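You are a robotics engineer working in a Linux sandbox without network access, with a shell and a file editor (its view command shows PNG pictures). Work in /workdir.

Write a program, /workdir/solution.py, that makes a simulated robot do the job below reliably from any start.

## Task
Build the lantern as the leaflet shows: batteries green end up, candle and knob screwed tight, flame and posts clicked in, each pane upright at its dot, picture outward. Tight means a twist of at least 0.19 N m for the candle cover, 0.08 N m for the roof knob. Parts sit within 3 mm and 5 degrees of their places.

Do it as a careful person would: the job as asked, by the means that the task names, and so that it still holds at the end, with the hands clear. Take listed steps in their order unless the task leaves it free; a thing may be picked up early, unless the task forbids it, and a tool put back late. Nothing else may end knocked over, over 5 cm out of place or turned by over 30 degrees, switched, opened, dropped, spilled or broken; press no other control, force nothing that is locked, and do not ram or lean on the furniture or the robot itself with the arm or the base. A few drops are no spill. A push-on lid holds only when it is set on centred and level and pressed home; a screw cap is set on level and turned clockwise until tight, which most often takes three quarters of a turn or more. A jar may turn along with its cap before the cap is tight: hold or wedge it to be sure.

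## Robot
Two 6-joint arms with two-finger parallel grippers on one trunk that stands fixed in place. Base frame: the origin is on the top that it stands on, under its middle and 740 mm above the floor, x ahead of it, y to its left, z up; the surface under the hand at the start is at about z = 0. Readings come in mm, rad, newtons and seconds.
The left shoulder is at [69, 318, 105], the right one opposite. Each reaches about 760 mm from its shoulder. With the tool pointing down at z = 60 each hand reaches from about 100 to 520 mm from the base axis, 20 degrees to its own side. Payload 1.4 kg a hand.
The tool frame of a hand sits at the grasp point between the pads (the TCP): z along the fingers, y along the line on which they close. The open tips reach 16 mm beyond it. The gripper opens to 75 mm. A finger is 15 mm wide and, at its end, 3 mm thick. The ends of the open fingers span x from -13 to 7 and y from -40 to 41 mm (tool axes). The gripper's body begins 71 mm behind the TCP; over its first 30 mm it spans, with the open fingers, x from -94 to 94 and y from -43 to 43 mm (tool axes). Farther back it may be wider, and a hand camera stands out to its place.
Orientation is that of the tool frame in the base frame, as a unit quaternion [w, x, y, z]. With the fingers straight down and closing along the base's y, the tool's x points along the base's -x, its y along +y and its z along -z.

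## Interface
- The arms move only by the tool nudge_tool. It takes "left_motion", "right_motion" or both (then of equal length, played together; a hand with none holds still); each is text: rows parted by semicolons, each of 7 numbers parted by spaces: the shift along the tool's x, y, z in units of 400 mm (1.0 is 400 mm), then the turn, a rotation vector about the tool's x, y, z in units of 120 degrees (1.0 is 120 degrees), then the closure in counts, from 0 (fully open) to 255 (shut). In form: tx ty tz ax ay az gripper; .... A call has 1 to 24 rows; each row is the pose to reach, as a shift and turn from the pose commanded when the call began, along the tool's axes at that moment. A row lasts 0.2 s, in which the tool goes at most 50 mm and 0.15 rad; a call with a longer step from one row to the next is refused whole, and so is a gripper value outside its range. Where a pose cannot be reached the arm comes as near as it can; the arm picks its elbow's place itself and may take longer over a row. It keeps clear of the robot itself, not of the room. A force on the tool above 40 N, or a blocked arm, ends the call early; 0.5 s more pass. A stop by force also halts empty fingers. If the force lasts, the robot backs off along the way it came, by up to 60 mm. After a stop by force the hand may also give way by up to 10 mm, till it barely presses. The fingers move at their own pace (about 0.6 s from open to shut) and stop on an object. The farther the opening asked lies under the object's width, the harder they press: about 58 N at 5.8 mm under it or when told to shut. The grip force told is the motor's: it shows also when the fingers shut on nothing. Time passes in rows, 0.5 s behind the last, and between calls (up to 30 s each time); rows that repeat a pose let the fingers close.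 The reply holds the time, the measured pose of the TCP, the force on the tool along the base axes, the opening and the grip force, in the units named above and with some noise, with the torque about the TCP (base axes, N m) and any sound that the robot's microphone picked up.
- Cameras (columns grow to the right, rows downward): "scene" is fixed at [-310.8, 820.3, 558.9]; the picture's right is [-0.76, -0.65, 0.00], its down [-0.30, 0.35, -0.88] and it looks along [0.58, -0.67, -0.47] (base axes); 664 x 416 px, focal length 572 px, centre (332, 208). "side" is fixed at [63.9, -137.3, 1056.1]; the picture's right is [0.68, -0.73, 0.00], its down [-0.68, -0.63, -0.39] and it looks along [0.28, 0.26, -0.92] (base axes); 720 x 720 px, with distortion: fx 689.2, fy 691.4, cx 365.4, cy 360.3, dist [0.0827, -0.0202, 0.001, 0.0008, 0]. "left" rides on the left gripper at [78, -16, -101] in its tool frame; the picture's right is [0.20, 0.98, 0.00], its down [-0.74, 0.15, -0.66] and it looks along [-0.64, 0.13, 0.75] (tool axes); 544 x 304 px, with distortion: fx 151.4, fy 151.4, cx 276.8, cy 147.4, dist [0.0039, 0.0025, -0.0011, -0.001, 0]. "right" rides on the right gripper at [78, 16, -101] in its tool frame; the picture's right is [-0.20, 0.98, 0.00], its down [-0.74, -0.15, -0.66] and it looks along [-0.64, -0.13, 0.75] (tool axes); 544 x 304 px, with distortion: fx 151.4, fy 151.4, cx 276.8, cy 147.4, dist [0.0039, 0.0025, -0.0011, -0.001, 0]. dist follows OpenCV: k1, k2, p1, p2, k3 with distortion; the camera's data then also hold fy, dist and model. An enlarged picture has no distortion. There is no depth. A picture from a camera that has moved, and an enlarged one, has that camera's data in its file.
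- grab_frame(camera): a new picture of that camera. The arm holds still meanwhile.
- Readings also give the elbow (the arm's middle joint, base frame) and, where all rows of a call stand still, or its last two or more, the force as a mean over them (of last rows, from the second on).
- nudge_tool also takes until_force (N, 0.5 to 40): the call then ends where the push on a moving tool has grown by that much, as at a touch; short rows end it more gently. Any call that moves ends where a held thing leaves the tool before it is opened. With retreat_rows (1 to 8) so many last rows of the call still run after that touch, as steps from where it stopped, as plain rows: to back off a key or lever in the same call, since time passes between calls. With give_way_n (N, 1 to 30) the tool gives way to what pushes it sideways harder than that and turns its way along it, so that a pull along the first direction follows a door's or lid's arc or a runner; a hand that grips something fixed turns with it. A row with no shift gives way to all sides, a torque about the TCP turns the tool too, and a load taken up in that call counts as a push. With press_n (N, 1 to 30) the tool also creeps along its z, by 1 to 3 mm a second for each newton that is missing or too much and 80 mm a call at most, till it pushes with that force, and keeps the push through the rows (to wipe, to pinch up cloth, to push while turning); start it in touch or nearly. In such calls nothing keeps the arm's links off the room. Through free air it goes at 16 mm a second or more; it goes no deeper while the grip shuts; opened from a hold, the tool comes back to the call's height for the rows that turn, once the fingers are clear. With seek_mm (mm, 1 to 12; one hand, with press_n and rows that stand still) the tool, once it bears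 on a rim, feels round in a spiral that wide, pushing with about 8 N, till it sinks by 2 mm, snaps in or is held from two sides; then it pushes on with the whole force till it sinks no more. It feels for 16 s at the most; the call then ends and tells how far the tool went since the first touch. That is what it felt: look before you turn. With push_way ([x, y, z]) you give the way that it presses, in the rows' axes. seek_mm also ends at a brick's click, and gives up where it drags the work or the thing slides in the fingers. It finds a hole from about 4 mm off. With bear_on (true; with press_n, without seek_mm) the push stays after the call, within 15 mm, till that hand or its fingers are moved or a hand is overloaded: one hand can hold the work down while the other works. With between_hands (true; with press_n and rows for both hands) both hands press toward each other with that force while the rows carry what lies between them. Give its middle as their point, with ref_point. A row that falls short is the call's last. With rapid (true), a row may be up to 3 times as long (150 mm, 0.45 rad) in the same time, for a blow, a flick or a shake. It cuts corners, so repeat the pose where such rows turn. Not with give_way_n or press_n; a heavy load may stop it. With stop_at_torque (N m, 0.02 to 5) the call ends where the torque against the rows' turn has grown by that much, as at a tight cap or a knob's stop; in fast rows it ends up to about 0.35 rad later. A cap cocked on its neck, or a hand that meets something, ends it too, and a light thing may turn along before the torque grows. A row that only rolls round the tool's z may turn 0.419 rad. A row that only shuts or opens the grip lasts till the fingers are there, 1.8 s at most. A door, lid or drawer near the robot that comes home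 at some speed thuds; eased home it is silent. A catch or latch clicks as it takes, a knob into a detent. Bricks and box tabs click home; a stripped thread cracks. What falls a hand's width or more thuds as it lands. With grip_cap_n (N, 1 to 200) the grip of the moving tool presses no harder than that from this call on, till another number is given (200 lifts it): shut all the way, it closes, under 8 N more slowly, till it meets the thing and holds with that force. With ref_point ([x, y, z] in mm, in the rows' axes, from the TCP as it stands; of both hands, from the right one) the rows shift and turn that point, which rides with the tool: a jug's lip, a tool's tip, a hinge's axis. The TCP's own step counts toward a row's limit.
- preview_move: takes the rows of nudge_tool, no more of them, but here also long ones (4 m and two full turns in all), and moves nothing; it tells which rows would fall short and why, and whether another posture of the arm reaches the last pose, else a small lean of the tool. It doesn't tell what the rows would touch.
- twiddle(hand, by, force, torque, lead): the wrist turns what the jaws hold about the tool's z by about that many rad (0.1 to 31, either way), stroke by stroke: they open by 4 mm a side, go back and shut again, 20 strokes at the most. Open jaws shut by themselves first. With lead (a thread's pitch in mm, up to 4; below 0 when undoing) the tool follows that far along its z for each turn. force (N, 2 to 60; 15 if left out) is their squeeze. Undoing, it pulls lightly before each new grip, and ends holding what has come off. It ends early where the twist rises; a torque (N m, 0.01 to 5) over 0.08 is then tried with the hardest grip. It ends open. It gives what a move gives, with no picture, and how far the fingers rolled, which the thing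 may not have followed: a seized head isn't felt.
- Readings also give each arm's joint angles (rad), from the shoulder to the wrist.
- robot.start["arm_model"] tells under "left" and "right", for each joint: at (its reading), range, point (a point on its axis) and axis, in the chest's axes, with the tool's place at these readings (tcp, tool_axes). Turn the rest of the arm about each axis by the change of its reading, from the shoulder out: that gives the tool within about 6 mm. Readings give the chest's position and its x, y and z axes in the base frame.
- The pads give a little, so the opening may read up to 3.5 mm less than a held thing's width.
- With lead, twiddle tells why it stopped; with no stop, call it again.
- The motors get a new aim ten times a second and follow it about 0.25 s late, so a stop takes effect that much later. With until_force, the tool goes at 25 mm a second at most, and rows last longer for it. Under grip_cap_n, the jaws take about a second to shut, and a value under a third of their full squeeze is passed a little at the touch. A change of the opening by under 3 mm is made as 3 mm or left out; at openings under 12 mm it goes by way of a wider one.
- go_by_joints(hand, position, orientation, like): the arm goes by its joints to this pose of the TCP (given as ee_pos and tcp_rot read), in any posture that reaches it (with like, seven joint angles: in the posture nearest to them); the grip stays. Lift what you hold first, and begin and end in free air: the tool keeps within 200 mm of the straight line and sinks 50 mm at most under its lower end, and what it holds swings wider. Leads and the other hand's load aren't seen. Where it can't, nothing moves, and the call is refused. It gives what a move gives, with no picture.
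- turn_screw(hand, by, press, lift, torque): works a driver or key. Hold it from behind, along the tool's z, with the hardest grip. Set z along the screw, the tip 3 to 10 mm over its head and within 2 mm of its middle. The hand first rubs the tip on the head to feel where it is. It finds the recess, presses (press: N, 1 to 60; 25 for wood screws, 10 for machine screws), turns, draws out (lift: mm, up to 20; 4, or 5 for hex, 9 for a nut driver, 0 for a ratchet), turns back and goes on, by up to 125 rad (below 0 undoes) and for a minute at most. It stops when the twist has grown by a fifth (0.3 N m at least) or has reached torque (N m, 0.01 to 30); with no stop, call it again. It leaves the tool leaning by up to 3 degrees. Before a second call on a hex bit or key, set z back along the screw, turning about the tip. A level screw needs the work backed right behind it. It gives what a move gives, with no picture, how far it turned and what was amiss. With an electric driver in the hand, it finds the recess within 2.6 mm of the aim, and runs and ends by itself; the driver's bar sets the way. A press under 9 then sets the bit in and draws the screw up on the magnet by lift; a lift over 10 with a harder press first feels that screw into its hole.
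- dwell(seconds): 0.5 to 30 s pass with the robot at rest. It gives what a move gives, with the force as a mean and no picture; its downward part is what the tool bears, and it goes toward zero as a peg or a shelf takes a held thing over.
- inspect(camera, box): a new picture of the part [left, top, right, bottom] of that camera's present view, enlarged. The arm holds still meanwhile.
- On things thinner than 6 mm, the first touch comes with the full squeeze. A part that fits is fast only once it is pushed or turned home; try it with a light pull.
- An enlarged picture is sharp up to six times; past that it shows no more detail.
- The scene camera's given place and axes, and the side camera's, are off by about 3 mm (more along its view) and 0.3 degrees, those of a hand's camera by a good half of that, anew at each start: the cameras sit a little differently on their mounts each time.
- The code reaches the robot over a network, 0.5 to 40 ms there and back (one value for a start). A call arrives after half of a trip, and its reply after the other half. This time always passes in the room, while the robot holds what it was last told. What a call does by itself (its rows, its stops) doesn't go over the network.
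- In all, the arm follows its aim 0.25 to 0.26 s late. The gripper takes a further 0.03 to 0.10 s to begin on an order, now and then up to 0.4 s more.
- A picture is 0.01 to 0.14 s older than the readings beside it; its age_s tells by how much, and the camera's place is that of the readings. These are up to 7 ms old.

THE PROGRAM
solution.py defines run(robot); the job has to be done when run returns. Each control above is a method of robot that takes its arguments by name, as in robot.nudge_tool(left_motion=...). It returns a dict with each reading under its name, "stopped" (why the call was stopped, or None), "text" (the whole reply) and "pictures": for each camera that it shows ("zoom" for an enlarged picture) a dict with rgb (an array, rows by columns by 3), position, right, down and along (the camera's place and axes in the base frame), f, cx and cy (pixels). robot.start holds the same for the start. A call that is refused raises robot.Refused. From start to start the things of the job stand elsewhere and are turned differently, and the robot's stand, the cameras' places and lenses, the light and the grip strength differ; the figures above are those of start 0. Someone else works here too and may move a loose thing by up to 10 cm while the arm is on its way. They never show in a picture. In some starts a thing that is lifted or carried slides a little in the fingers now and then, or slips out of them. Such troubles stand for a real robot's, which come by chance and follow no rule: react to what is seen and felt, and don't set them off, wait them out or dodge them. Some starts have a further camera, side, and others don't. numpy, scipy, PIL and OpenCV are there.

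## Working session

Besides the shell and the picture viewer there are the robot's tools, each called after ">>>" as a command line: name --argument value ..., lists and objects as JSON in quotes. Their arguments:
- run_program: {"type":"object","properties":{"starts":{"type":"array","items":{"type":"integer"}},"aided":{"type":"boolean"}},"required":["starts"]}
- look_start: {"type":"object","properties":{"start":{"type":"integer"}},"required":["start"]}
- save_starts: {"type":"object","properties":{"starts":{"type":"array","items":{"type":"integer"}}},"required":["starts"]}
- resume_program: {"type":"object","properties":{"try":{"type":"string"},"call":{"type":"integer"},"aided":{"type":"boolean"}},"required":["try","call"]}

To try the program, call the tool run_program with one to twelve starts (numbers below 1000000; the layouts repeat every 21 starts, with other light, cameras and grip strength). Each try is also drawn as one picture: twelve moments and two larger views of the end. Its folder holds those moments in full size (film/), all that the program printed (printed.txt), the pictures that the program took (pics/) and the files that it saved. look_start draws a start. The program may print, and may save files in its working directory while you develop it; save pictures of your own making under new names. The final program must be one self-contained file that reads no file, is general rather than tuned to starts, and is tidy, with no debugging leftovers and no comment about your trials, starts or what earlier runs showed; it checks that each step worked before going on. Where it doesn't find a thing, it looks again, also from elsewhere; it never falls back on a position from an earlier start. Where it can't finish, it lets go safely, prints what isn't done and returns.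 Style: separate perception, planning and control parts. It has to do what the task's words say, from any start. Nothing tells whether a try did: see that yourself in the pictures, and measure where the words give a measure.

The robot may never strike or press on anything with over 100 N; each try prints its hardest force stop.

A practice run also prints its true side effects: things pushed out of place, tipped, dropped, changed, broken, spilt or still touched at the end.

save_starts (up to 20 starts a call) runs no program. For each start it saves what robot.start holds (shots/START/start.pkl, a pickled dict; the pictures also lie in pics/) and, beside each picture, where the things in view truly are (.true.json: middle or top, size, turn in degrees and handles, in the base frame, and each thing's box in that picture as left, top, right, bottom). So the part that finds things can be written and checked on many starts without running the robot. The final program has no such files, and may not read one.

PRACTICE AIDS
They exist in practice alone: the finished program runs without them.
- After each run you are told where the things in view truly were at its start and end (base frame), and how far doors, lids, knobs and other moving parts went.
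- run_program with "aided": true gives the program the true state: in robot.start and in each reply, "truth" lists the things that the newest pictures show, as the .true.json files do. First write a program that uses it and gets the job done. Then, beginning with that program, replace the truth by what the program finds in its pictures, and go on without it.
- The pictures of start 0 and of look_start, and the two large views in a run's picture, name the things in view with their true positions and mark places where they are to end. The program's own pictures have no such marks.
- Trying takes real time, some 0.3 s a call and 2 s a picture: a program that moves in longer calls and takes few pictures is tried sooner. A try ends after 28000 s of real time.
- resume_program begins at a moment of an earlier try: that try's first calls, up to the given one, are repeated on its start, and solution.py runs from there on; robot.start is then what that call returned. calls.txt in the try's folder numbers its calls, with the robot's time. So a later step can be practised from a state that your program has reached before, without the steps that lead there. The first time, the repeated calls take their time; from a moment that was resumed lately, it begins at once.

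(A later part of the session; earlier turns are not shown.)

```bash
cd /workdir && cat src/j_control.py src/l_scout.py
```

```text
# ============================================================================
# Control: moving the arms
# ============================================================================

class Trouble(Exception):
    """A step did not go as it should."""

    mended = False


class Lost(Trouble):
    """A thing is not where it was believed to be."""

    def __init__(self, thing):
        super().__init__(f"lost sight of the {thing.kind.name}")
        self.thing = thing


class Dropped(Lost):
    """A thing has slipped out of the fingers."""


def quaternion_of(T):
    x, y, z, w = Rotation.from_matrix(T[:3, :3]).as_quat()
    return [w, x, y, z]


class Arms:
    """Sends motions, given in true poses and postures, and keeps the belief's readings up to date."""

    def __init__(self, robot, belief):
        self.robot, self.belief = robot, belief
        self.reply, self.clicks = robot.start, 0
        self.aim = {hand: belief.q[hand].copy() for hand in HANDS}
        self.sag = {hand: np.zeros(6) for hand in HANDS}
        self.closure = {hand: 0 for hand in HANDS}
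        self.adrift = {hand: True for hand in HANDS}

    def _take(self, reply, approach=None):
        self.reply = reply
        self.belief.read(reply, approach)
        self.clicks += any(sound in reply["text"].partition("heard")[2] for sound in ("snap", "click"))
        return reply

    def play(self, hand, aims, closure=None, **options):
        """Plays rows of read postures. Tells why it stopped early, or None."""
        closures = np.broadcast_to(self.closure[hand] if closure is None else closure, len(aims))
        for at in range(0, len(aims), 24):
            chunk = np.clip(aims[at:at + 24], JOINT_LOW + 0.004, JOINT_HIGH - 0.004)
            back = inverse(tool_pose(arm_foot(hand), self.aim[hand]))
            rows = ["%.6f %.6f %.6f %.6f %.6f %.6f %d" % (*twist_of(back @ T) / np.repeat([400, 120 * DEG], 3), c)
                    for T, c in zip(link_frames(arm_foot(hand), chunk)[-1], closures[at:at + 24])]
            reply = self.robot.nudge_tool(**{hand + "_motion": "; ".join(rows)}, **options)
            trail = np.vstack([self.belief.q[hand], chunk])
            apart = np.abs(trail - chunk[-1]) > 0.012
            last = len(trail) - 1 - np.argmax(apart[::-1], axis=0)
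            came = np.where(apart.any(0), trail[last, np.arange(6)], self.belief.q[hand])
            self._take(reply, None if reply["stopped"] else {hand: came})
            self.closure[hand], self.aim[hand] = int(closures[at:at + 24][-1]), chunk[-1]
            stopped = reply["stopped"] or ("out of reach" if "out of reach" in reply["text"] else None)
            if stopped:
                self.aim[hand], self.adrift[hand] = self.belief.q[hand].copy(), True
            self.feel_loads()
            if stopped:
                return stopped
        return None

    def feel_loads(self):
        """Makes sure that the fingers still stand on what they are believed to hold."""
        for hand in HANDS:
            held = self.belief.held(hand)
            if held and self.closure[hand] == 255 and self.belief.opening[hand] < max(held.kind.width - 7, 0.25):
                raise Dropped(held)

    def anchor(self, hand):
        """Makes the commanded pose known again, in free air, after the robot has changed it by itself."""
        if self.adrift[hand]:
            q = np.clip(self.belief.q[hand], JOINT_LOW + 0.02, JOINT_HIGH - 0.02)
            T = tool_pose(arm_foot(hand), q)
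            try:
                self._take(self.robot.go_by_joints(hand=hand, position=T[:3, 3].tolist(), orientation=quaternion_of(T)))
            except self.robot.Refused:
                pass
            self.aim[hand], self.adrift[hand] = q, False

    def paced(self, hand, path, pace=1.0):
        """Rows along straight joins of read postures, easing in and out and slowing at corners."""
        rows = []
        for a, b in zip(path, path[1:]):
            tools = link_frames(arm_foot(hand), np.linspace(a, b, 9))[-1]
            need = max(max(d / 44, turn / 0.135) for d, turn in (gap_between(A, B) for A, B in zip(tools, tools[1:]))) * 8
            need = max(need, np.abs(b - a).max() / 0.17) / pace
            speeds = np.ones(1) if need < 0.5 else np.concatenate([[0.55], np.ones(max(math.ceil(need - 0.95), 0)), [0.4]])
            rows += [a + share * (b - a) for share in np.cumsum(speeds) / speeds.sum()]
        return rows

    def follow(self, hand, path, closure=None, pace=1.0):
        """Goes from where the arm is through these true postures."""
        aims = [self.aim[hand]] + [self.belief.reading_for(hand, q) + self.sag[hand] for q in path]
        stopped = self.play(hand, self.paced(hand, aims, pace), closure)
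        if stopped:
            raise Trouble(f"the {hand} arm was stopped on its way: {stopped}")

    def go(self, hand, goal, opening=None, margin=26.0, room=None):
        """Goes round all obstacles to a true posture."""
        belief = self.belief
        if opening is None and travel(belief.posture(hand), goal) < 1:
            return
        widest = max(belief.opening[hand], opening or 0)
        for share in (1.0, 0.6, 0.3):
            path = route(room or Room(belief, hand, widest), belief.posture(hand), goal, margin * share)
            if path is not None:
                self.anchor(hand)
                return self.follow(hand, path[1:], None if opening is None else closure_for(opening), 0.5 + share / 2)
        raise Trouble(f"no free way for the {hand} arm")

    def postures_for(self, hand, tools):
        Q = eased_postures(self.belief.foot(hand), tools, self.belief.joint_error(hand))
        if np.isnan(Q).any():
            raise Trouble(f"out of the {hand} arm's reach")
        return Q

    def aims_for(self, hand, tools):
        return np.array([self.belief.reading_for(hand, q) for q in self.postures_for(hand, tools)]) + self.sag[hand]

    def line(self, hand, *goals, step=14.0, kept=0.0):
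        """Moves the tool straight through true poses, by so many mm a row; each joint's command keeps up to so much of its lead."""
        self.anchor(hand)
        tools = [self.belief.frame(hand)]
        for goal in goals:
            distance, angle = gap_between(tools[-1], goal)
            count = max(1, math.ceil(max(distance / step, angle / 0.1)))
            tools += [blend(tools[-1], goal, (k + 1) / count) for k in range(count)]
        lead = self.aim[hand] - self.belief.q[hand] - self.sag[hand]
        kept = np.clip(lead, -kept, kept)
        return self.play(hand, self.aims_for(hand, tools[1:]) + np.linspace(lead, kept, len(tools))[1:])

    def creep(self, hand, *goals, step=1.5):
        """A short, exact move from free air: the joints are taken to lag after it as they do before it."""
        return self.line(hand, *goals, step=step, kept=0.012)

    def hover(self, hand, *goals, step=14.0):
        """Moves straight through free air."""
        stopped = self.line(hand, *goals, step=step)
        if stopped == "out of reach" and gap_between(self.belief.frame(hand), goals[-1])[0] < 8:
            return
        if stopped:
            raise Trouble(f"the {hand} hand was stopped: {stopped}")
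        self.learn_sag(hand)

    def learn_sag(self, hand):
        """Takes in how far the arm, at rest in free air, stays behind its command beyond what friction explains."""
        lag = self.aim[hand] - self.belief.q[hand] - self.sag[hand]
        self.sag[hand] = np.clip(self.sag[hand] + lag - 0.8 * np.clip(lag, -0.007, 0.007), -0.04, 0.04)

    def bend(self, hand, posture, point, newtons, twist=0.0):
        """How far the command has to lead the soft joints to push down at a point, and to twist clockwise about it."""
        screws, force = joint_screws(self.belief.foot(hand), posture)[0], -newtons * UP
        return screws.T @ np.concatenate([force, np.cross(point, force) - 1000 * twist * UP]) / 1000 / JOINT_STIFFNESS

    def press(self, hand, point, newtons, twist=0.0):
        """Pushes down at a point, and twists about it, from where the arm is."""
        self.anchor(hand)
        rest = self.belief.q[hand] + self.sag[hand]
        lead = self.bend(hand, self.belief.posture(hand), point, newtons, twist)
        return self.play(hand, self.paced(hand, [self.aim[hand], rest + lead], 0.25) + [rest + lead])

    def relax(self, hand):
        """Takes the command back to where the arm is."""
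        self.anchor(hand)
        self.play(hand, self.paced(hand, [self.aim[hand], self.belief.q[hand] + self.sag[hand]], 0.6))

    def set_opening(self, hand, opening, **options):
        self.play(hand, [self.aim[hand]], closure_for(opening), **options)

    def wait(self, seconds):
        return self._take(self.robot.dwell(seconds=seconds))


def closure_for(opening):
    return int(round(255 * (1 - np.clip(opening / FULL_OPENING, 0, 1))))


# ============================================================================
# Control: taking the cameras round the table
# ============================================================================

class Scout:
    """Moves the hands' cameras until all things have been found."""

    def __init__(self, belief, eyes, arms):
        self.belief, self.eyes, self.arms = belief, eyes, arms
        self.finder = Finder(belief, eyes)
        self.fixed = [camera for camera in eyes.lenses if camera not in HANDS]
        self.visits = []

    def study_fingers(self, hand):
        points = apply(self.belief.frame(hand), box_corners((-20, 7), (-55, 55), (-30, 16)))
        self.eyes.study(self.eyes.close_up(hand, points, 5), self.belief.fingers[hand].values(), jolts=False)

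    def survey(self):
        """Finds the whole kit."""
        belief, arms, finder = self.belief, self.arms, self.finder
        for hand in HANDS:
            arms.anchor(hand)
            arms.follow(hand, [belief.posture(hand) - vec(0, 0.5, 0, 0, 0, 0), REST], closure=0)
        for hand in HANDS:
            for k, posture in enumerate(SURVEY):
                arms.go(hand, posture * vec(SIDE[hand], 1, 1, 1, SIDE[hand], SIDE[hand]), margin=36)
                finder.scan(self.eyes.panorama(hand))
                if k < 3:
                    self.study_fingers(hand)
            arms.go(hand, REST)
        for camera in self.fixed:
            finder.scan(self.eyes.panorama(camera))
        tried = []
        while finder.missing() and len(tried) < 24:
            doubtful = [t for kind in finder.missing() for t in finder.loose(kind) if not finder.sure(t) and tried.count(t) < 3]
            tried.append(doubtful[0] if doubtful else None)
            self.peek(apply(belief.frame(tried[-1]), tried[-1].kind.middle) if doubtful else self.least_seen())
        if finder.missing():
            raise Trouble("not found: " + ", ".join(kind.name for kind in finder.missing()))
        finder.settle()

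    def least_seen(self, centre=None, reach=160.0):
        """The spot that the cameras have seen least of, near a centre or near any known thing."""
        centres = [self.belief.frame(t)[:3, 3] for t in self.finder.loose() if t.kind is not BAR] if centre is None else [centre]
        beyond = np.maximum(cdist(TABLE_SPOTS, centres or [np.zeros(3)]).min(1) - reach, 0)
        best = np.argmin(self.finder.covered + beyond / 120)
        self.finder.covered += 0.5 * (np.linalg.norm(TABLE_SPOTS - TABLE_SPOTS[best], axis=1) < 70)
        return TABLE_SPOTS[best]

    def go_to_see(self, point, distance, steepness, ignore):
        """Brings a hand's camera to see a point from a side that has not been tried. Tells which hand, if any."""
        belief = self.belief
        earlier = unit(np.reshape([eye for spot, eye in self.visits if norm(spot - point) < 80], (-1, 3)) - point)

        def wish(offsets):
            lengths, ways = np.linalg.norm(offsets, axis=1), unit(offsets)
            again = np.maximum((ways @ earlier.T).max(1, initial=0) - 0.8, 0)
            return ((lengths - distance) / 90) ** 2 + (np.maximum(steepness - ways[:, 2], 0) / 0.15) ** 2 + 25 * again

        near = "left" if point[1] > 0 else "right"
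        for hand in sorted(HANDS, key=lambda h: (belief.held(h) is not None, h != near)):
            goal = viewpoint(self.eyes, hand, [point], wish, Room(belief, hand, other=REST), ignore=ignore, margin=40)
            if goal is not None:
                self.arms.go(OTHER[hand], REST)
                self.arms.go(hand, goal, margin=36)
                self.visits.append((point, self.eyes.eye(hand)[:3, 3]))
                return hand
        return None

    def peek(self, point, reach=0.0):
        """Scans the table round a point."""
        belief = self.belief
        ignore = [t for t in belief.things if root_of(t).lost or norm(apply(belief.frame(t), t.kind.middle) - point) < 30]
        hand = self.go_to_see(point, 280, 0.72, ignore)
        if hand:
            self.finder.scan(self.eyes.panorama(hand), reach)

    def behold(self, thing):
        """Tells whether a thing shows on its parent, from one of several sides."""
        self.visits = []
        for _ in range(3):
            T = self.belief.frame(thing)
            hand = self.go_to_see(apply(T, thing.kind.middle + 0.3 * thing.kind.high * UP), 200, 0.4, [thing])
            if hand and self.eyes.look([hand], [thing, thing.parent], apply(T, thing.kind.corners), 30).get(thing, 0) >= 0.5:
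                return True
        return False

    def recover(self, thing):
        """Finds again a thing on the table that has been moved or has fallen."""
        belief, finder = self.belief, self.finder
        last = belief.frame(thing)[:3, 3] * (1, 1, 0) + 10 * UP
        if thing.kind not in QUARRIES:
            raise Trouble(f"the {thing.kind.name} has fallen and cannot be taken up")
        thing.sightings, finder.covered[:], self.visits = [], 0, []
        belief.jolt(thing)
        for attempt in range(16):
            reach = 135 if attempt < 2 else 260 if attempt < 6 else 900
            if not thing.lost:
                self.peek(apply(belief.frame(thing), thing.kind.middle), reach)
            elif attempt in (2, 6):
                for hand in HANDS:
                    self.arms.go(hand, REST)
                for camera in self.fixed:
                    finder.scan(self.eyes.panorama(camera), reach)
            else:
                self.peek(self.least_seen(last, reach / 2) if attempt else last, reach)
            if not thing.lost and finder.sure(thing):
                return finder.rest(thing)
        raise Trouble(f"the {thing.kind.name} is not to be found")
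```

```bash
cd /workdir && cat src/k_skills.py
```

```text
# ============================================================================
# Control: handling parts
# ============================================================================

def squeezed(kind, T, tool, grip):
    """Where a thing at T ends when the fingers of this tool close on it; one that is met askew may stay half so."""
    across = tool[:3, 1]
    T = about(apply(tool, (0, 0, 10)), turn_onto(T[:3, :3] @ (grip[:3, 1] * (1, 1, 0.5)), across)) @ T
    middle = apply(T, grip[:3, 3] if kind.folds else kind.holds[0][0])
    return shift(*across * ((tool[:3, 3] - middle) @ across)) @ T


class Worker:
    """Takes, carries and seats parts, looking before and after each move."""

    def __init__(self, belief, eyes, arms):
        self.belief, self.eyes, self.arms = belief, eyes, arms
        self.clicks_before, self.grip = 0, None

    # ---- looking

    def outline(self, thing):
        return apply(self.belief.frame(thing), thing.kind.corners)

    def check(self, cameras, thing):
        """Looks at a thing, which has to be about where it is believed to be."""
        if self.eyes.look(cameras, [thing], self.outline(thing)).get(thing, 0) < Eyes.ENOUGH:
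            raise Lost(thing)

    def watch(self, hand, point, things, postures_to_come):
        """Brings the other hand's camera to look at a point from the side."""
        belief, mate = self.belief, OTHER[hand]
        own = unit((self.eyes.eye(hand)[:3, 3] - point)[:2])

        def wish(offsets):
            distance = np.linalg.norm(offsets, axis=1)
            return ((distance - 200) / 110) ** 2 + ((offsets[:, 2] / distance - 0.45) / 0.3) ** 2 + 1.5 * (unit(offsets[:, :2]) @ own) ** 2

        room = Room(belief, mate, other=np.vstack([belief.posture(hand), postures_to_come]))
        goal = viewpoint(self.eyes, mate, [point], wish, room, belief.balls(hand), things, 32.0)
        if goal is not None:
            self.arms.go(mate, goal)

    def study_joint(self, cameras, thing, seat):
        """Looks at a part together with what it goes into."""
        mouth = seat.place(self.belief) @ shift(0, 0, seat.mouths[0] + thing.kind.low[2])
        points = np.vstack([self.outline(thing), apply(mouth, ring(max(thing.kind.radius, 45), 0))])
        return self.eyes.look(cameras, [thing] + seat.marks, points, 10)

    def confirm(self, cameras, thing, seat, shares=()):
        """Studies a joint, and makes sure that both of its sides have been seen."""
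        shares = dict(shares)
        for some in (cameras, ["scene", "side"]):
            for seen, share in self.study_joint(some, thing, seat).items():
                shares[seen] = max(share, shares.get(seen, 0))
            missing = [] if shares.get(thing, 0) >= Eyes.ENOUGH else [thing]
            if seat.marks and max(shares.get(mark, 0) for mark in seat.marks) < Eyes.ENOUGH:
                missing.insert(0, root_of(seat.parent))
            if not missing:
                return
        raise Lost(missing[0])

    def offset(self, thing, seat):
        """How far a part is from its seat: sideways at its worst corner, and in height."""
        kind = thing.kind
        T = inverse(seat.place(self.belief)) @ self.belief.frame(thing)
        feet = kind.corners[::2] if kind.folds else vec(0, 0, kind.low[2])[None]
        moves = apply(T, feet) - feet
        return float(np.linalg.norm(moves[:, :2], axis=1).max()), float(moves[:, 2].mean())

    def seated(self, seat):
        aside, height = self.offset(seat.occupant, seat)
        return aside < 2 and abs(height) < 1.5 and tilt_of(self.belief.frame(seat.occupant)) < 3.5 * DEG

    def entered(self, seat):
        aside, height = self.offset(seat.occupant, seat)
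        return aside < 2.5 and height < seat.mouths[-1] - 1.5 and tilt_of(self.belief.frame(seat.occupant)) < 8 * DEG

    def touched(self, thing, seat, much=1.0):
        """Allows for a part and the lantern having shifted in a contact."""
        if seat.parent is not None:
            self.belief.loosen(root_of(seat.parent), much * spreads(0.7, 0, 0, 0.01))
            if seat.parent.kind in (FRAME, ROOF):
                self.belief.loosen(seat.parent, much * spreads(0.2, 0.4, 0.003, 0.003))
        if thing.parent in HANDS:
            self.belief.loosen(thing, much * vec(0.4, 0.2, 0.4, 0.01, 0.02, 0.005), self.belief.frame(thing.parent) @ shift(0, 0, 6))

    # ---- taking and letting go

    def reach(self, hand, tool, opening=None):
        """Takes a hand to a pose, with the other one out of the way."""
        goal = self.arms.postures_for(hand, tool)[0]
        if travel(self.belief.posture(OTHER[hand]), REST) > 60:
            self.arms.go(OTHER[hand], REST)
        self.arms.go(hand, goal, opening)
        self.arms.learn_sag(hand)

    def grasp(self, thing, hand, grip):
        """Comes down on a thing by sight and shuts the fingers on it."""
        belief, arms, kind = self.belief, self.arms, thing.kind

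        def tool(height):
            return raised(belief.foot(hand), belief.frame(thing) @ grip, height)

        hover = float(hover_for(kind, belief.frame(thing), tool(0)))
        self.reach(hand, tool(hover), grasp_costs(belief, hand, thing, tool(0))[1])
        self.check([hand], thing)
        for height in (hover - 10, 10):
            arms.hover(hand, tool(height))
            self.check([hand], thing)
        arms.creep(hand, tool(8), tool(0), step=4)
        self.eyes.look([hand], [thing], self.outline(thing))
        self.shut(thing, hand)

    def shut(self, thing, hand):
        self.arms.set_opening(hand, 0)
        if abs(self.belief.opening[hand] - thing.kind.width + 1.5) > 3.5:
            raise Lost(thing)

    def take_hold(self, thing, hand, grip):
        """Takes in that a thing now rides between the fingers."""
        belief = self.belief
        T, self.grip = squeezed(thing.kind, belief.frame(thing), belief.frame(hand), grip), grip
        belief.put(thing, T, vec(0.7, 0.15, 0.7, 0.01, 0.03, 0.01), hand, belief.frame(hand) @ shift(0, 0, 6))
        belief.loosen(thing, abs(grip[2, 1]) * spreads(3, 0, 0, 0.5), shift(*apply(T, thing.kind.middle)))

    def lift(self, hand, height):
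        self.arms.hover(hand, *(raised(self.belief.foot(hand), self.belief.frame(hand), z) for z in (16, height)), step=9)

    def pick(self, thing, hand, grip):
        self.grasp(thing, hand, grip)
        self.take_hold(thing, hand, grip)
        self.lift(hand, 40)
        self.belief.jolt(thing, 0.3)
        self.eyes.look([hand], [thing], self.outline(thing))

    def let_go(self, thing, hand):
        """Opens the fingers and lifts them clear of a thing."""
        self.arms.set_opening(hand, release_for(thing.kind))
        self.lift(hand, float(hover_for(thing.kind, self.belief.frame(thing), self.belief.frame(hand))))

    def leave_in(self, thing, seat, height):
        """Takes in that a part now stands in its seat, at about this height."""
        self.belief.put(thing, seat.place(self.belief) @ shift(0, 0, height), spreads(0.6, 3, 0.02, 0.015), seat.parent)
        seat.occupant = thing

    def release(self, thing, seat):
        """Leaves a held part in its seat, and looks how it sits there."""
        hand = thing.parent
        self.leave_in(thing, seat, max(self.offset(thing, seat)[1], 0))
        self.arms.relax(hand)
        self.let_go(thing, hand)
        self.touched(thing, seat)
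        self.confirm([hand, OTHER[hand]], thing, seat)

    def withdraw(self, hand):
        """Lifts a hand straight up, with its fingers open if they hold nothing, until it is clear of things."""
        belief, arms = self.belief, self.arms
        if not belief.held(hand) and arms.closure[hand] == 255:
            arms.set_opening(hand, belief.opening[hand] + 14)
        room, tool = Room(belief, hand), belief.frame(hand)
        Q = eased_postures(room.foot, [shift(0, 0, z) @ tool for z in range(0, 160, 10)], room.error)
        Q = Q[:max(np.argmin(np.append(room.slack(Q) > 0.0, False)), 1)]
        gaps = room.clearance(np.nan_to_num(Q), 0.5)
        rise = 10 * np.argmax(np.minimum(gaps, 20))
        if rise:
            arms.line(hand, shift(0, 0, rise) @ tool, step=8)

    def find_in_hand(self, thing):
        """Looks how a thing has slid in the fingers."""
        for much in (1.0, 2.0):
            self.belief.jolt(thing, much)
            if self.eyes.look([thing.parent], [thing], self.outline(thing), 25).get(thing, 0) >= Eyes.ENOUGH:
                return
        raise Lost(thing)

    def unload(self, hand):
        """Lays what a hand holds on a free spot of the table."""
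        belief, thing = self.belief, self.belief.held(hand)
        if thing is None:
            return
        T = belief.frame(thing)
        spots = free_spots(belief, Solid(box_corners((150, 450), (-450, 450), (-9, 9))), thing.kind.radius + 25, [thing], 40)
        places = shift(0, 0, 0.3 - apply(T, thing.kind.points)[:, 2].min()) @ shift(-T[0, 3], -T[1, 3]) @ T
        places = np.array([standing(x, y, 0, yaw) @ places for x, y, _ in spots for yaw in np.arange(6) * math.pi / 3]).reshape(-1, 4, 4)
        cost = rate(Room(belief, hand, ignore=[thing], other=REST), places @ inverse(thing.local), 10, 40, least=-1)
        if not np.isfinite(cost).any():
            raise Trouble(f"no place for the {thing.kind.name}")
        self.set_down(thing, places[cost.argmin()])

    # ---- seating

    def tool_for(self, thing, seat, height):
        return seat.place(self.belief) @ shift(0, 0, height) @ inverse(thing.local)

    def approach(self, thing, seat):
        """Brings a held part over its seat, turned as suits the arm, with the other hand watching."""
        belief, hand, kind, top = self.belief, thing.parent, thing.kind, seat.mouths[0]
        room = Room(belief, hand, release_for(kind), ignore=[thing], other=REST)
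        tools = seat.place(belief) @ likenesses(kind) @ inverse(thing.local)
        cost = rate(room, tools, top + 2, top + 14, least=-3) + 0.1 * np.abs(np.nan_to_num(postures(room.foot, tools)[:, 5]))
        if not np.isfinite(cost).any():
            raise Trouble(f"the {kind.name} cannot reach its seat in this grip")
        seat.local = seat.local @ likenesses(kind)[cost.argmin()]
        self.reach(hand, self.tool_for(thing, seat, top + 14))
        self.touched(thing, seat, 2)
        shares = self.study_joint([hand], thing, seat)
        if seat.marks:
            lower = postures(room.foot, np.array([self.tool_for(thing, seat, z) for z in (0, top / 2)]))
            self.watch(hand, apply(seat.place(belief), (0, 0, top + kind.low[2])), [thing, seat.parent], lower)
            self.confirm([OTHER[hand]], thing, seat, shares)

    def gauge(self, thing, seat, touched=0.0):
        """Looks with both hands' cameras how far a held part is from its seat, after a contact that was so hard."""
        self.touched(thing, seat, touched)
        self.study_joint([thing.parent, OTHER[thing.parent]], thing, seat)
        return self.offset(thing, seat)

    def aim(self, thing, seat, mouth):
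        """Brings a held part to hang just over an opening, well centred. Tells its height."""
        self.arms.hover(thing.parent, self.tool_for(thing, seat, mouth + 4.5), step=8)
        for leeway in (0.0, 0.15, 0.3, np.inf):
            aside, height = self.gauge(thing, seat)
            trace("aim", (aside, height - mouth))
            if aside < seat.play + leeway and height < mouth + 6.5 + leeway:
                return height
            self.arms.creep(thing.parent, self.tool_for(thing, seat, mouth + 3))

    def enter(self, thing, seat, mouth):
        """Feels a held part into an opening, lifting and aiming anew when it lands on the rim."""
        arms, hand, snug = self.arms, thing.parent, thing.kind in (FLAME, KNOB)
        for _ in range(8):
            height = self.aim(thing, seat, mouth)
            arms.creep(hand, self.tool_for(thing, seat, height - 0.5), self.tool_for(thing, seat, mouth - 4.5))
            for newtons in (0, 4, 8):
                if newtons:
                    arms.press(hand, apply(self.belief.frame(thing), (0, 0, 0)), newtons)
                aside, height = self.gauge(thing, seat, 1)
                trace("down", newtons, (aside, height - mouth))
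                if height < mouth - 2.5 and aside < 2.5:
                    return
                if snug and (height < mouth - 0.8 and aside < 1.2 or newtons == 8 and aside < 0.6):
                    return
                if aside > seat.play + 0.8:
                    break
        raise Trouble(f"the {thing.kind.name} does not go in")

    def lower(self, thing, seat, goal):
        """Slides a part that has entered down to this height."""
        height = self.offset(thing, seat)[1]
        while height > goal + 30:
            self.arms.line(thing.parent, self.tool_for(thing, seat, height - 28), step=5)
            before, height = height, self.gauge(thing, seat, 1)[1]
            trace("lower", self.offset(thing, seat))
            if height > before - 8:
                raise Trouble(f"the {thing.kind.name} is stuck")
        self.arms.line(thing.parent, self.tool_for(thing, seat, goal), step=4)

    def push_home(self, thing, seat):
        """Pushes a held part down, harder each time, until it has clicked or has come to its floor."""
        arms, hand = self.arms, thing.parent
        for newtons in (12, 20, 27, 33) if seat.clicks else (3, 8, 16):
            stopped = arms.press(hand, apply(self.belief.frame(thing), (0, 0, 0)), newtons)
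            arms.relax(hand)
            height, clicked = self.gauge(thing, seat, 2)[1], arms.clicks > self.clicks_before
            trace("push", newtons, self.offset(thing, seat), clicked)
            if height < 1.5 and (clicked or not seat.clicks) or height < 0.5 and newtons > 30:
                return True
            if stopped:
                break
        return False

    def fasten(self, thing, seat):
        """Pushes or screws home a held part that is in its seat, and lets go of it."""
        seat.fast = False
        try:
            seat.fast = self.screw(thing, seat) if seat.twist else self.push_home(thing, seat)
        finally:
            if thing.parent in HANDS:
                self.release(thing, seat)

    def insert(self, thing, seat):
        """Takes a held part all the way into its seat, and leaves it there."""
        self.approach(thing, seat)
        self.clicks_before = self.arms.clicks
        for mouth in seat.mouths:
            if mouth != seat.mouths[0]:
                self.lower(thing, seat, mouth + 8)
            self.enter(thing, seat, mouth)
        if not seat.clicks and not seat.twist or self.offset(thing, seat)[1] > 7:
            self.lower(thing, seat, -2)
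        self.fasten(thing, seat)

    def refit(self, thing, seat, hand, grip):
        """Takes hold again of a part that is in its seat but not home, and fastens it."""
        belief = self.belief
        T = belief.frame(thing)
        lower = postures(belief.foot(hand), np.array([shift(0, 0, z) @ T @ grip for z in (0, 40)]))
        self.grasp(thing, hand, grip)
        self.take_hold(thing, hand, grip)
        seat.local = seat.local @ turn_z(yaw_of(inverse(seat.place(belief)) @ belief.frame(thing)) * (thing.kind.folds == 0))
        self.clicks_before = self.arms.clicks
        try:
            self.watch(hand, T[:3, 3], [thing, seat.parent], lower)
        finally:
            self.fasten(thing, seat)

    def set_down(self, thing, place):
        """Sets a held part down on the table."""
        seat = Seat(thing.kind, None, place)
        self.approach(thing, seat)
        hand = thing.parent
        self.arms.hover(hand, self.tool_for(thing, seat, 7))
        self.arms.line(hand, self.tool_for(thing, seat, -2.5), step=2)
        self.arms.relax(hand)
        self.belief.put(thing, place, spreads(3, 0.3, 0.01, 0.06))
        self.let_go(thing, hand)
        self.check([hand], thing)

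    def shift_over(self, thing, hand, grip, place):
        """Moves a part to another place on the table."""
        self.pick(thing, hand, grip)
        self.set_down(thing, place)

    # ---- turning

    def arc(self, tool, centre, angle, room):
        """Poses of a tool round an upright axis, as far toward this angle as the arm has room."""
        steps = np.arange(1, int(abs(angle) / 0.1) + 1) * math.copysign(0.1, angle)
        tools = shift(*centre) @ turns(2, steps) @ shift(*-centre) @ tool
        Q = postures(room.foot, tools)
        able = (room.slack(Q) > 0.05) & (Q[:, 2] > 0.5) & (room.clearance(np.nan_to_num(Q)) > 2)
        return tools[:np.argmin(np.append(able, False))]

    def swing(self, hand, tools, centre, newtons=0.0):
        """Follows tool poses while pushing down at a point."""
        arms = self.arms
        arms.anchor(hand)
        aims = arms.aims_for(hand, tools) + [arms.bend(hand, q, centre, newtons) for q in postures(self.belief.foot(hand), tools)]
        rows = [arms.aim[hand]]
        for aim in aims:
            count = math.ceil(max(gap_between(*link_frames(arm_foot(hand), np.array([rows[-1], aim]))[-1]) / vec(40, 0.135)))
            rows += list(np.linspace(rows[-1], aim, max(count, 1) + 1)[1:])
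        return arms.play(hand, rows[1:])

    def regrip(self, thing, seat, room):
        """Lets go of a part on its thread and takes it again as far back as the arm goes."""
        belief, arms, hand = self.belief, self.arms, thing.parent

        def facing():
            T = belief.frame(thing)
            return T @ turn_z(yaw_of(inverse(T) @ belief.frame(hand) @ inverse(self.grip)))

        arms.relax(hand)
        belief.put(thing, seat.place(belief) @ shift(0, 0, self.offset(thing, seat)[1]), spreads(0.2, 0.4, 0.005), seat.parent)
        seat.occupant = thing
        arms.set_opening(hand, open_for(thing.kind))
        T = facing()
        tools = self.arc(T @ self.grip, T[:3, 3], 4.2, room)
        if len(tools):
            self.swing(hand, tools, T[:3, 3])
        self.touched(thing, seat)
        self.confirm([OTHER[hand], hand], thing, seat)
        thing.local = inverse(belief.frame(seat.parent)) @ facing()
        arms.creep(hand, belief.frame(thing) @ self.grip)
        self.shut(thing, hand)
        self.take_hold(thing, hand, self.grip)

    def screw(self, thing, seat):
        """Turns a held part down its thread until it stands still under the seat's twist.

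        The hand's push holds the lantern on the table, so the twist stays below what turns the lantern along.
        """
        belief, hand, base = self.belief, thing.parent, root_of(seat.parent)
        room = Room(belief, hand, open_for(thing.kind), ignore=[thing])
        firm = 45 * seat.twist - 2
        newtons, turned, height = 4.0, 0.0, self.offset(thing, seat)[1]
        while turned < 30 + 75 / seat.pitch and newtons < firm + 13:
            centre, free = belief.frame(thing)[:3, 3], ((height - 0.6) / seat.pitch - 0.25) * 2 * math.pi
            span = 0.25 if newtons >= firm else np.clip(free / 2, 0.5, 4.2)
            tools = self.arc(belief.frame(hand), centre, -span - 0.01, room)
            stroke = 0.1 * len(tools)
            turned += stroke + 0.1
            if len(tools) >= 2:
                before, along = inverse(belief.frame(base)) @ belief.frame(thing), 0.3 * stroke * (stroke < 0.8)
                self.swing(hand, tools, centre, newtons)
                felt = self.arms.reply[hand + "_ft_torque"][2]
                belief.put(base, belief.frame(base) @ turn_z(-along), spreads(1.5, 0.1, 0.002, max(along, 0.05)))
                self.touched(thing, seat)
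                self.confirm([OTHER[hand], hand], thing, seat)
                gained = stroke + wrap(yaw_of(before) - yaw_of(inverse(belief.frame(base)) @ belief.frame(thing)) - stroke)
                height = self.offset(thing, seat)[1]
                trace("screw", (stroke, gained, felt, height))
                if gained < 0.3 * stroke:
                    if newtons >= firm and (felt >= seat.twist or newtons > firm + 3):
                        return height < 2
                    newtons = max(newtons + 4, firm)
                elif height < 0.3 * seat.pitch - 0.1 or gained < 0.7 * stroke:
                    newtons = max(newtons, firm)
            if stroke < span - 0.1:
                self.regrip(thing, seat, room)
        return False

    def slide(self, base, handles, goal):
        """Slides the lantern over the table to a pose, by one of the handles."""
        belief, arms = self.belief, self.arms
        for stretch in range(5):
            distance, angle = gap_between(belief.frame(base), goal)
            if distance < 10 and angle < 0.12:
                return
            hand, handle, grip, path = plan_slide(belief, base, handles, goal)
            if hand is None and stretch:
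                return
            if hand is None:
                raise Trouble("the lantern cannot be slid")
            self.grasp(handle, hand, grip)
            start, tool = belief.frame(base), belief.frame(hand)
            self.swing(hand, path @ inverse(path[0]) @ tool, tool[:3, 3])
            arms.relax(hand)
            belief.put(base, flattened(belief.frame(hand) @ inverse(tool) @ start), spreads(3, 0.1, 0.002, 0.04))
            self.let_go(handle, hand)
            self.check([hand, "scene"], base)
            trace("slid", gap_between(belief.frame(base), goal))
```

```bash
cd /workdir && cat src/m_job.py; cat dev/whole.py dev/build.sh dev/harness.py dev/tp.py dev/ls
```

```text
# ============================================================================
# The job
# ============================================================================

def leaflet_steps(base):
    """The seats in the order of the leaflet's steps. A seat is made up once the earlier ones are filled."""
    for name, x in (("middle", 0), ("second", -1), ("third", 1)):
        yield Seat(BATTERY, base, shift(x * CELL_PITCH, 0, CELL_FLOOR), (14,), 0.6, [base], name=f"{name} battery")
    cover = Seat(COVER, base, shift(0, 0, BASE_TOP), (51, 14), 1.0, [base], twist=0.38, pitch=3.0)
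    yield cover
    yield Seat(FLAME, cover.occupant, shift(0, 0, 55), (7,), 0.5, [cover.occupant, base], clicks=True)
    marks = [base]
    for k, (x, y) in enumerate(CORNERS):
        post = Seat(POST, base, shift(x * POST_PITCH, y * POST_PITCH, BASE_TOP), (12,), 0.9, [base], clicks=True, name=f"post {k + 1}")
        yield post
        marks.append(post.occupant)
    for k, colour in enumerate(SIDES):
        yield Seat(PANES[colour], base, turn_z(k * math.pi / 2) @ shift(0, -POST_PITCH, BASE_TOP), (110,), 1.5, marks)
    frame = Seat(FRAME, base, shift(0, 0, 134), (7,), 1.1, marks)
    yield frame
    roof = Seat(ROOF, frame.occupant, shift(0, 0, 1.5), (6.5,), 1.4, [frame.occupant, base])
    yield roof
    yield Seat(KNOB, roof.occupant, shift(0, 0, 62.2), (7.5,), 0.6, [roof.occupant], twist=0.2, pitch=0.95)


class Job:
    """Works through the leaflet, one checked step after the other."""

    def __init__(self, robot):
        self.belief = Belief(robot.start)
        self.eyes, self.arms = Eyes(robot, self.belief), Arms(robot, self.belief)
        self.worker, self.scout = Worker(self.belief, self.eyes, self.arms), Scout(self.belief, self.eyes, self.arms)
        self.base, self.area, self.doing = None, None, "finding the parts"

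    def build(self):
        self.prepare()
        for seat in leaflet_steps(self.base):
            self.doing = seat.name
            self.complete(seat)

    def prepare(self):
        self.scout.survey()
        finder = self.scout.finder
        self.base = finder.loose(BASE)[0]
        spots = np.array([self.belief.frame(t)[:3, 3] * (1, 1, 0) for t in self.belief.things if t.kind is not BAR])
        self.area = Solid(np.vstack([spots - 9 * UP, spots + 9 * UP]))
        trace("found", [(t.kind.name, self.belief.frame(t)[:3, 3].round().tolist(), round(finder.merit(t), 1)) for t in finder.loose()])

    def in_hand(self):
        return self.belief.held("left") or self.belief.held("right")

    def complete(self, seat):
        """Keeps at one step until its part sits right."""
        troubles = []
        for _ in range(16):
            try:
                if troubles and not troubles[-1].mended:
                    self.mend(troubles[-1], seat)
                if seat.occupant and seat.fast and self.worker.seated(seat):
                    trace("DONE", self.doing, self.worker.offset(seat.occupant, seat))
                    return self.belief.put(seat.occupant, seat.place(self.belief), spreads(0.25, 0.25, 0.004, 0.004), seat.parent)
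                self.advance(seat)
            except Trouble as trouble:
                trace("TROUBLE", self.doing, repr(trouble))
                troubles.append(trouble)
                if len(troubles) > 7:
                    raise
        raise Trouble(f"the {seat.name} does not come to sit right")

    def options(self, seat):
        """The moves that lead toward filling an empty seat, the cheapest first: cost, skill and its arguments."""
        belief, worker, kind = self.belief, self.worker, seat.kind
        things = [t for t in belief.things if t.kind is kind and root_of(t) is not self.base]
        if not things:
            raise Trouble(f"no {kind.name} is left")
        (cost, hand, grip), thing = min(((plan_transfer(belief, t, seat), t) for t in things), key=lambda plan: plan[0][0])
        options = [(cost, worker.pick, (thing, hand, grip))]
        parts = belief.family(self.base)
        handles = [t for t in parts if t.kind is POST] or [t for t in parts if t.kind is COVER]
        if cost > 2.5 and handles and not any(t.kind is FRAME for t in parts):
            cost, goal = plan_lantern(belief, self.base, thing, seat, self.area)
            options.append((cost, worker.slide, (self.base, handles, goal)))
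        if options[0][0] > 4 and kind not in PANES.values() and thing.parent is None:
            cost, *stopover = plan_stopover(belief, thing, seat, self.area)
            options.append((cost + 2, worker.shift_over, (thing, *stopover)))
        return sorted(options, key=lambda option: option[0])

    def advance(self, seat):
        """Makes the next move toward filling a seat."""
        worker = self.worker
        if self.in_hand():
            return worker.insert(self.in_hand(), seat)
        if seat.occupant:
            thing, seat.fast = seat.occupant, False
            cost, hand, grip = plan_regrip(self.belief, thing)
            trace("again", seat.name, cost, worker.offset(thing, seat))
            if not np.isfinite(cost):
                raise Trouble(f"no grip on the {seat.name}")
            if worker.entered(seat):
                return worker.refit(thing, seat, hand, grip)
            worker.pick(thing, hand, grip)
            seat.occupant = None
            return None
        options = self.options(seat)
        trace("plan", seat.name, [(o[1].__name__, round(float(o[0]), 1)) for o in options], *[(o[2][1], round(180 - tilt_of(o[2][2]) / DEG)) for o in options[:1] if o[1] != worker.slide])
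        cost, skill, arguments = options[0]
        if not np.isfinite(cost):
            raise Trouble(f"no way to bring the {seat.name} to its seat")
        return skill(*arguments)

    def mend(self, trouble, seat):
        """Gets the hands clear after a trouble, and finds again what was lost in it."""
        belief, worker, thing = self.belief, self.worker, getattr(trouble, "thing", None)
        if isinstance(trouble, Dropped) and thing.parent in HANDS:
            aside, height = worker.offset(thing, seat)
            if aside < 5 and height < seat.mouths[0] + 8:
                worker.leave_in(thing, seat, 0)
            else:
                self.give_up(thing, seat)
        for hand in HANDS:
            worker.withdraw(hand)
        if thing and root_of(thing).parent in HANDS:
            worker.find_in_hand(thing)
        elif thing:
            self.scout.recover(root_of(thing))
            if thing.parent is not None and not self.scout.behold(thing):
                self.give_up(thing, seat)
                self.scout.recover(thing)
        trouble.mended = True

    def give_up(self, thing, seat):
        """Takes in that a thing has fallen somewhere."""
        self.belief.put(thing, flattened(self.belief.frame(thing)), spreads(30, 0.2, 0.01, 1))
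        thing.lost = True
        if seat.occupant is thing:
            seat.occupant, seat.fast = None, False

    def leave(self):
        """Puts down whatever is held and takes both hands clear."""
        for hand in HANDS:
            for move in (self.worker.withdraw, self.worker.unload, lambda h: self.arms.go(h, REST)):
                try:
                    move(hand)
                except Trouble:
                    pass


def run(robot):
    job = Job(robot)
    try:
        job.build()
    except (Trouble, robot.Refused) as trouble:
        print(f"Not done: {job.doing} and the steps after it ({trouble}).")
    else:
        print("The lantern is built.")
    job.leave()
import sys,traceback,time;sys.path.insert(0,'/workdir/dev')
import lib,harness
from harness import log
_complete=lib.Job.complete
def complete(self,seat):
    _complete(self,seat);log(f'=== t{harness.Wrap.sim:.0f} c{harness.Wrap.calls} real{time.time()-harness.T0:.0f} cpu{time.process_time():.0f} {self.doing}')
lib.Job.complete=complete
_mend=lib.Job.mend
def mend(self,trouble,seat):
    log(''.join(traceback.format_tb(trouble.__traceback__)).count('\n')*'' + ' < '.join(f'{f.name}:{f.lineno}' for f in traceback.extract_tb(trouble.__traceback__)[::-1]))
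    try: harness.checkpoint((self.belief,seat),'trouble')
    except Exception as e: log('no checkpoint',e)
    _mend(self,trouble,seat)
lib.Job.mend=mend
def run(robot):
    robot=harness.Wrap(robot)
    try: lib.run(robot)
    except Exception:
        log(traceback.format_exc());raise
    log(f'=== END t{harness.Wrap.sim:.0f} c{harness.Wrap.calls} real{time.time()-harness.T0:.0f} cpu{time.process_time():.0f}')
#!/bin/bash
cd /workdir; cat src/*.py > dev/lib.py
"""dev: logging wrappers, checkpoints"""
import os,pickle,time,sys,copy
import numpy as np,cv2
import lib
from draw import draw
np.set_printoptions(precision=2,suppress=True,linewidth=220)
LOG=open('log.txt','a');T0=time.time()
def log(*a):
    print(*a,file=LOG);LOG.flush()
class Wrap:
    calls=0;sim=0
    def __init__(s,r,n=0): s.r=r;s.start=r.start;s.Refused=r.Refused;Wrap.calls=n;s.truth=None
    def __getattr__(s,name):
        f=getattr(s.r,name)
        def g(**k):
            Wrap.calls+=1
            out=f(**k)
            if out.get('truth'): s.truth=out['truth']
            if 'time_s' in out: Wrap.sim=out['time_s']
            if name not in('inspect','grab_frame'):
                h=k.get('hand') or ('left' if 'left_motion' in k else 'right');rows=k.get(h+'_motion','').count(';')+1
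                txt=' | '.join(l for l in out['text'].split('\n') if l.strip() and not l.startswith(('stops so far','left_','right_','time_s','chest','left joints','right joints')))
                log(f"  c{Wrap.calls} t{Wrap.sim:.1f} {name} {h} rows{rows}",{a:b for a,b in k.items() if a not in('left_motion','right_motion','hand','position','orientation')} or '','pos',out[h+'_ee_pos'],'F',out[h+'_force'],'M',out[h+'_ft_torque'],'w',out[h+'_width'],out[h+'_grip_force'],'STOP '+out['stopped'] if out['stopped'] else '',txt[:400])
            return out
        return g
lib.trace=lambda *a:log('    ',*[np.array(x) if isinstance(x,tuple) else x for x in a])
KEEP=[];SAVE={'views':False,'pics':True}
_fit=lib.Eyes.fit;_study=lib.Eyes.study;N=[0];FITS=[]
def fit(self,view,things):
    f,K=_fit(self,view,things);FITS.append((f,list(things)));return f,K
def study(self,view,things,*a,**k):
    FITS.clear();out=_study(self,view,things,*a,**k)
    if FITS:
        N[0]+=1;f,th=FITS[-1];name=f'{Wrap.calls:04d}_{N[0]:03d}'
        log(f'  v{name} {view.camera} f{view.focal[0]:.0f}',' '.join(f'{t.kind.name}:{s:.2f}' for t,s in out.items()),'n',FITS[0][0].counts,'chi %.1f'%(f.x@f.x))
        if SAVE['pics']:
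            os.makedirs('dbg',exist_ok=True);ims=[draw(g,1.3)[0] for g in([FITS[0][0]])];cv2.imwrite(f'dbg/{name}.jpg',ims[0])
        if SAVE['views']:
            os.makedirs('views',exist_ok=True);f,th=FITS[0];v=copy.copy(view);v.rgb=v.rgb.astype(np.uint8)
            pickle.dump((v,[(t.kind.name,T,s,c,sc) for t,T,s,c,sc in zip(th,f.places(f.x),f.support,f.counts,f.screens(f.x))]),open(f'views/{name}.pkl','wb'))
    return out
lib.Eyes.fit=fit;lib.Eyes.study=study

# ---- checkpoints
import io
def _kinds():
    K={k.name:k for k in vars(lib).values() if isinstance(k,lib.Kind)};K.update({k.name:k for k in lib.PANES.values()})
    K.update({f'finger{s}':k for s,k in lib.FINGER_KINDS.items()});return K
class _P(pickle.Pickler):
    def persistent_id(s,o):
        if isinstance(o,lib.Kind): return next(n for n,k in s.K.items() if k is o)
        if isinstance(o,Wrap): return '#robot'
class _U(pickle.Unpickler):
    def persistent_load(s,n): return s.robot if n=='#robot' else s.K[n]
def checkpoint(state,label):
    os.makedirs('cp',exist_ok=True)
    with open(f'cp/{Wrap.calls}.pkl','wb') as f:
        p=_P(f);p.K=_kinds();p.dump(state)
    log(f'=== CP {Wrap.calls} t{Wrap.sim:.0f} real{time.time()-T0:.0f} cpu{time.process_time():.0f} {label}')
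def load(path,robot=None):
    u=_U(open(path,'rb'));u.K=_kinds();u.robot=robot;return u.load()
def resumed(robot):
    """state from dev/resume.txt ('run call') if this is a resumed try"""
    if robot.start.get('time_s',1)==0: return None
    run,call=open('/workdir/dev/resume.txt').read().split()[:2];Wrap.calls=int(call)
    log('RESUMED',run,call);return load(f'/workdir/runs/{run}/cp/{call}.pkl',robot)
_play=lib.Arms.play
def play(self,hand,aims,*a,**k):
    out=_play(self,hand,aims,*a,**k);F=lib.arm_foot(hand)
    LAG.append((hand,self.aim[hand]-self.belief.q[hand]));return out
LAG=[];lib.Arms.play=play
"""offline: survey -> plan the whole job with a teleporting worker"""
import sys,pickle,glob,time,os
sys.path.insert(0,'/workdir/dev')
from lib import *
import lib,scene,harness as H
np.set_printoptions(precision=0,suppress=True,linewidth=200)
lib.Eyes.fit=H._fit;lib.Eyes.study=H._study
def state(s):
    p=f'/workdir/dev/cache/{s}.pkl'
    if os.path.exists(p): return H.load(p)
    lib.trace=lambda *a:0
    st,D,T=pickle.load(open(sorted(glob.glob(f'/workdir/runs/*_start{s}/survey.pkl'))[-1],'rb'))
    b=Belief(st);eyes=Eyes(scene.Fake(st),b);f=Finder(b,eyes)
    for c,r,v in sorted(D,key=lambda d:d[0] not in HANDS):
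        v.rgb=cv2.imdecode(v.rgb,1).astype(np.float32);v.trimmed(.022);b.read(r);f.scan(v)
    print(s,'missing',[k.name for k in f.missing()])
    f.settle();eyes.robot=None
    os.makedirs('/workdir/dev/cache',exist_ok=True)
    with open(p,'wb') as o: P=H._P(o);P.K=H._kinds();P.dump((b,f))
    return b,f
class W(Worker):
    def pick(s,t,h,g): b=s.belief;T=b.frame(t);b.put(t,b.frame(h)@inverse(T@g)@squeezed(t.kind,T,T@g,g),spreads(),h)
    def insert(s,t,seat):
        b,h=s.belief,t.parent
        room=Room(b,h,release_for(t.kind),ignore=[t],other=REST)
        c=rate(room,seat.place(b)@likenesses(t.kind)@inverse(t.local),seat.mouths[0]+2,seat.mouths[0]+14,least=-3)
        seat.local=seat.local@likenesses(t.kind)[c.argmin()]
        b.put(t,seat.place(b),spreads(),seat.parent);seat.occupant=t;seat.fast=True
    def set_down(s,t,p): s.belief.put(t,p,spreads());OUT.append('STOP')
    def slide(s,base,handles,goal):
        b=s.belief
        for k in range(5):
            d,a=gap_between(b.frame(base),goal)
            if d<10 and a<.12: return
            hand,handle,grip,path=plan_slide(b,base,handles,goal)
            if hand is None and k: return
            if hand is None: raise Trouble("cannot slide")
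            OUT.append(f'SLIDE({d:.0f},{a/DEG:.0f})');base.local=path[-1]
OUT=[];HOOK=None
def top(b,path,mark=None):
    im=np.full((400,720,3),255,np.uint8);px=lambda P:np.column_stack([360-P[:,1]/2,380-P[:,0]/2]).astype(np.int32)
    for s in b.fixtures: cv2.polylines(im,[cv2.convexHull(px(s.corners))],True,(160,160,160))
    for t in b.things:
        for s in t.kind.shape.solids: cv2.polylines(im,[cv2.convexHull(px(apply(b.frame(t),s.corners)))],True,(0,0,255) if t is mark else (0,0,0))
    for h in HANDS: cv2.circle(im,tuple(px(arm_foot(h)[None,:3,3])[0].tolist()),26,(255,0,0))
    cv2.putText(im,path[-10:],(5,390),0,.6,(0,0,0));cv2.imwrite(path,im)
def one(s):
    b,f=state(s);OUT.clear();t0=time.process_time()
    for h in HANDS: b.q[h]=REST.copy();b.features[h]=b._features(h,REST)
    def tr(*a):
        if a[0]=='plan':
            if a[2][0][0]!='slide': OUT.append(f'{a[1][:3]}{a[3][0][0].upper()}{a[2][0][1]:.1f}')
        if a[0]=='TROUBLE': OUT.append('!!'+a[2])
    lib.trace=tr
    j=Job.__new__(Job);j.belief=b;j.worker=W(b,None,None);j.scout=type('S',(),dict(finder=f,survey=lambda s:0))()
    def mend(t,seat):
        th=[x for x in b.things if x.kind is seat.kind and root_of(x) is not j.base]
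        if th:
            th=th[0]
            OUT.append(f'at{b.frame(th)[:3,3]} pick{[round(pick_costs(b,h,th)[0].min(),1) for h in HANDS]} seat{[round(seat_costs(b,h,th,seat).min(),1) for h in HANDS]}'.replace('np.float64',''))
            top(b,f'/workdir/view/top{s}.png',th)
            if HOOK: HOOK(j,th,seat)
        else: th=b.add(seat.kind,shift(),spreads())
        b.put(th,seat.place(b),spreads(),seat.parent);seat.occupant=th;seat.fast=True;t.mended=True
    j.mend=mend;j.build()
    print(s,'L',s%21,f'cpu{time.process_time()-t0:.0f}',' '.join(OUT),flush=True)
if __name__=='__main__':
    S=[int(a) for a in sys.argv[1:] if a.isdigit()] or [105,1]+list(range(107,126))
    import multiprocessing as mp
    with mp.Pool(2) as p: p.map(one,S,1)
#!/bin/bash
# short traces of a run: ls run [width]
/workdir/dev/lt "$1" 4000 | grep -v '^ *\(sight\|hunch\|bearings\|face\|found\)' | sed 's/np.float64//g; s/\[ /[/g; s/ \]/]/g; s/\([0-9]\.[0-9][0-9]\)[0-9]*/\1/g; s/ real[0-9]* cpu[0-9]*//; s/ False//g' | awk '/^===/{print;next}{printf "%s",$0}END{print ""}' | cut -c1-${2:-600}
```

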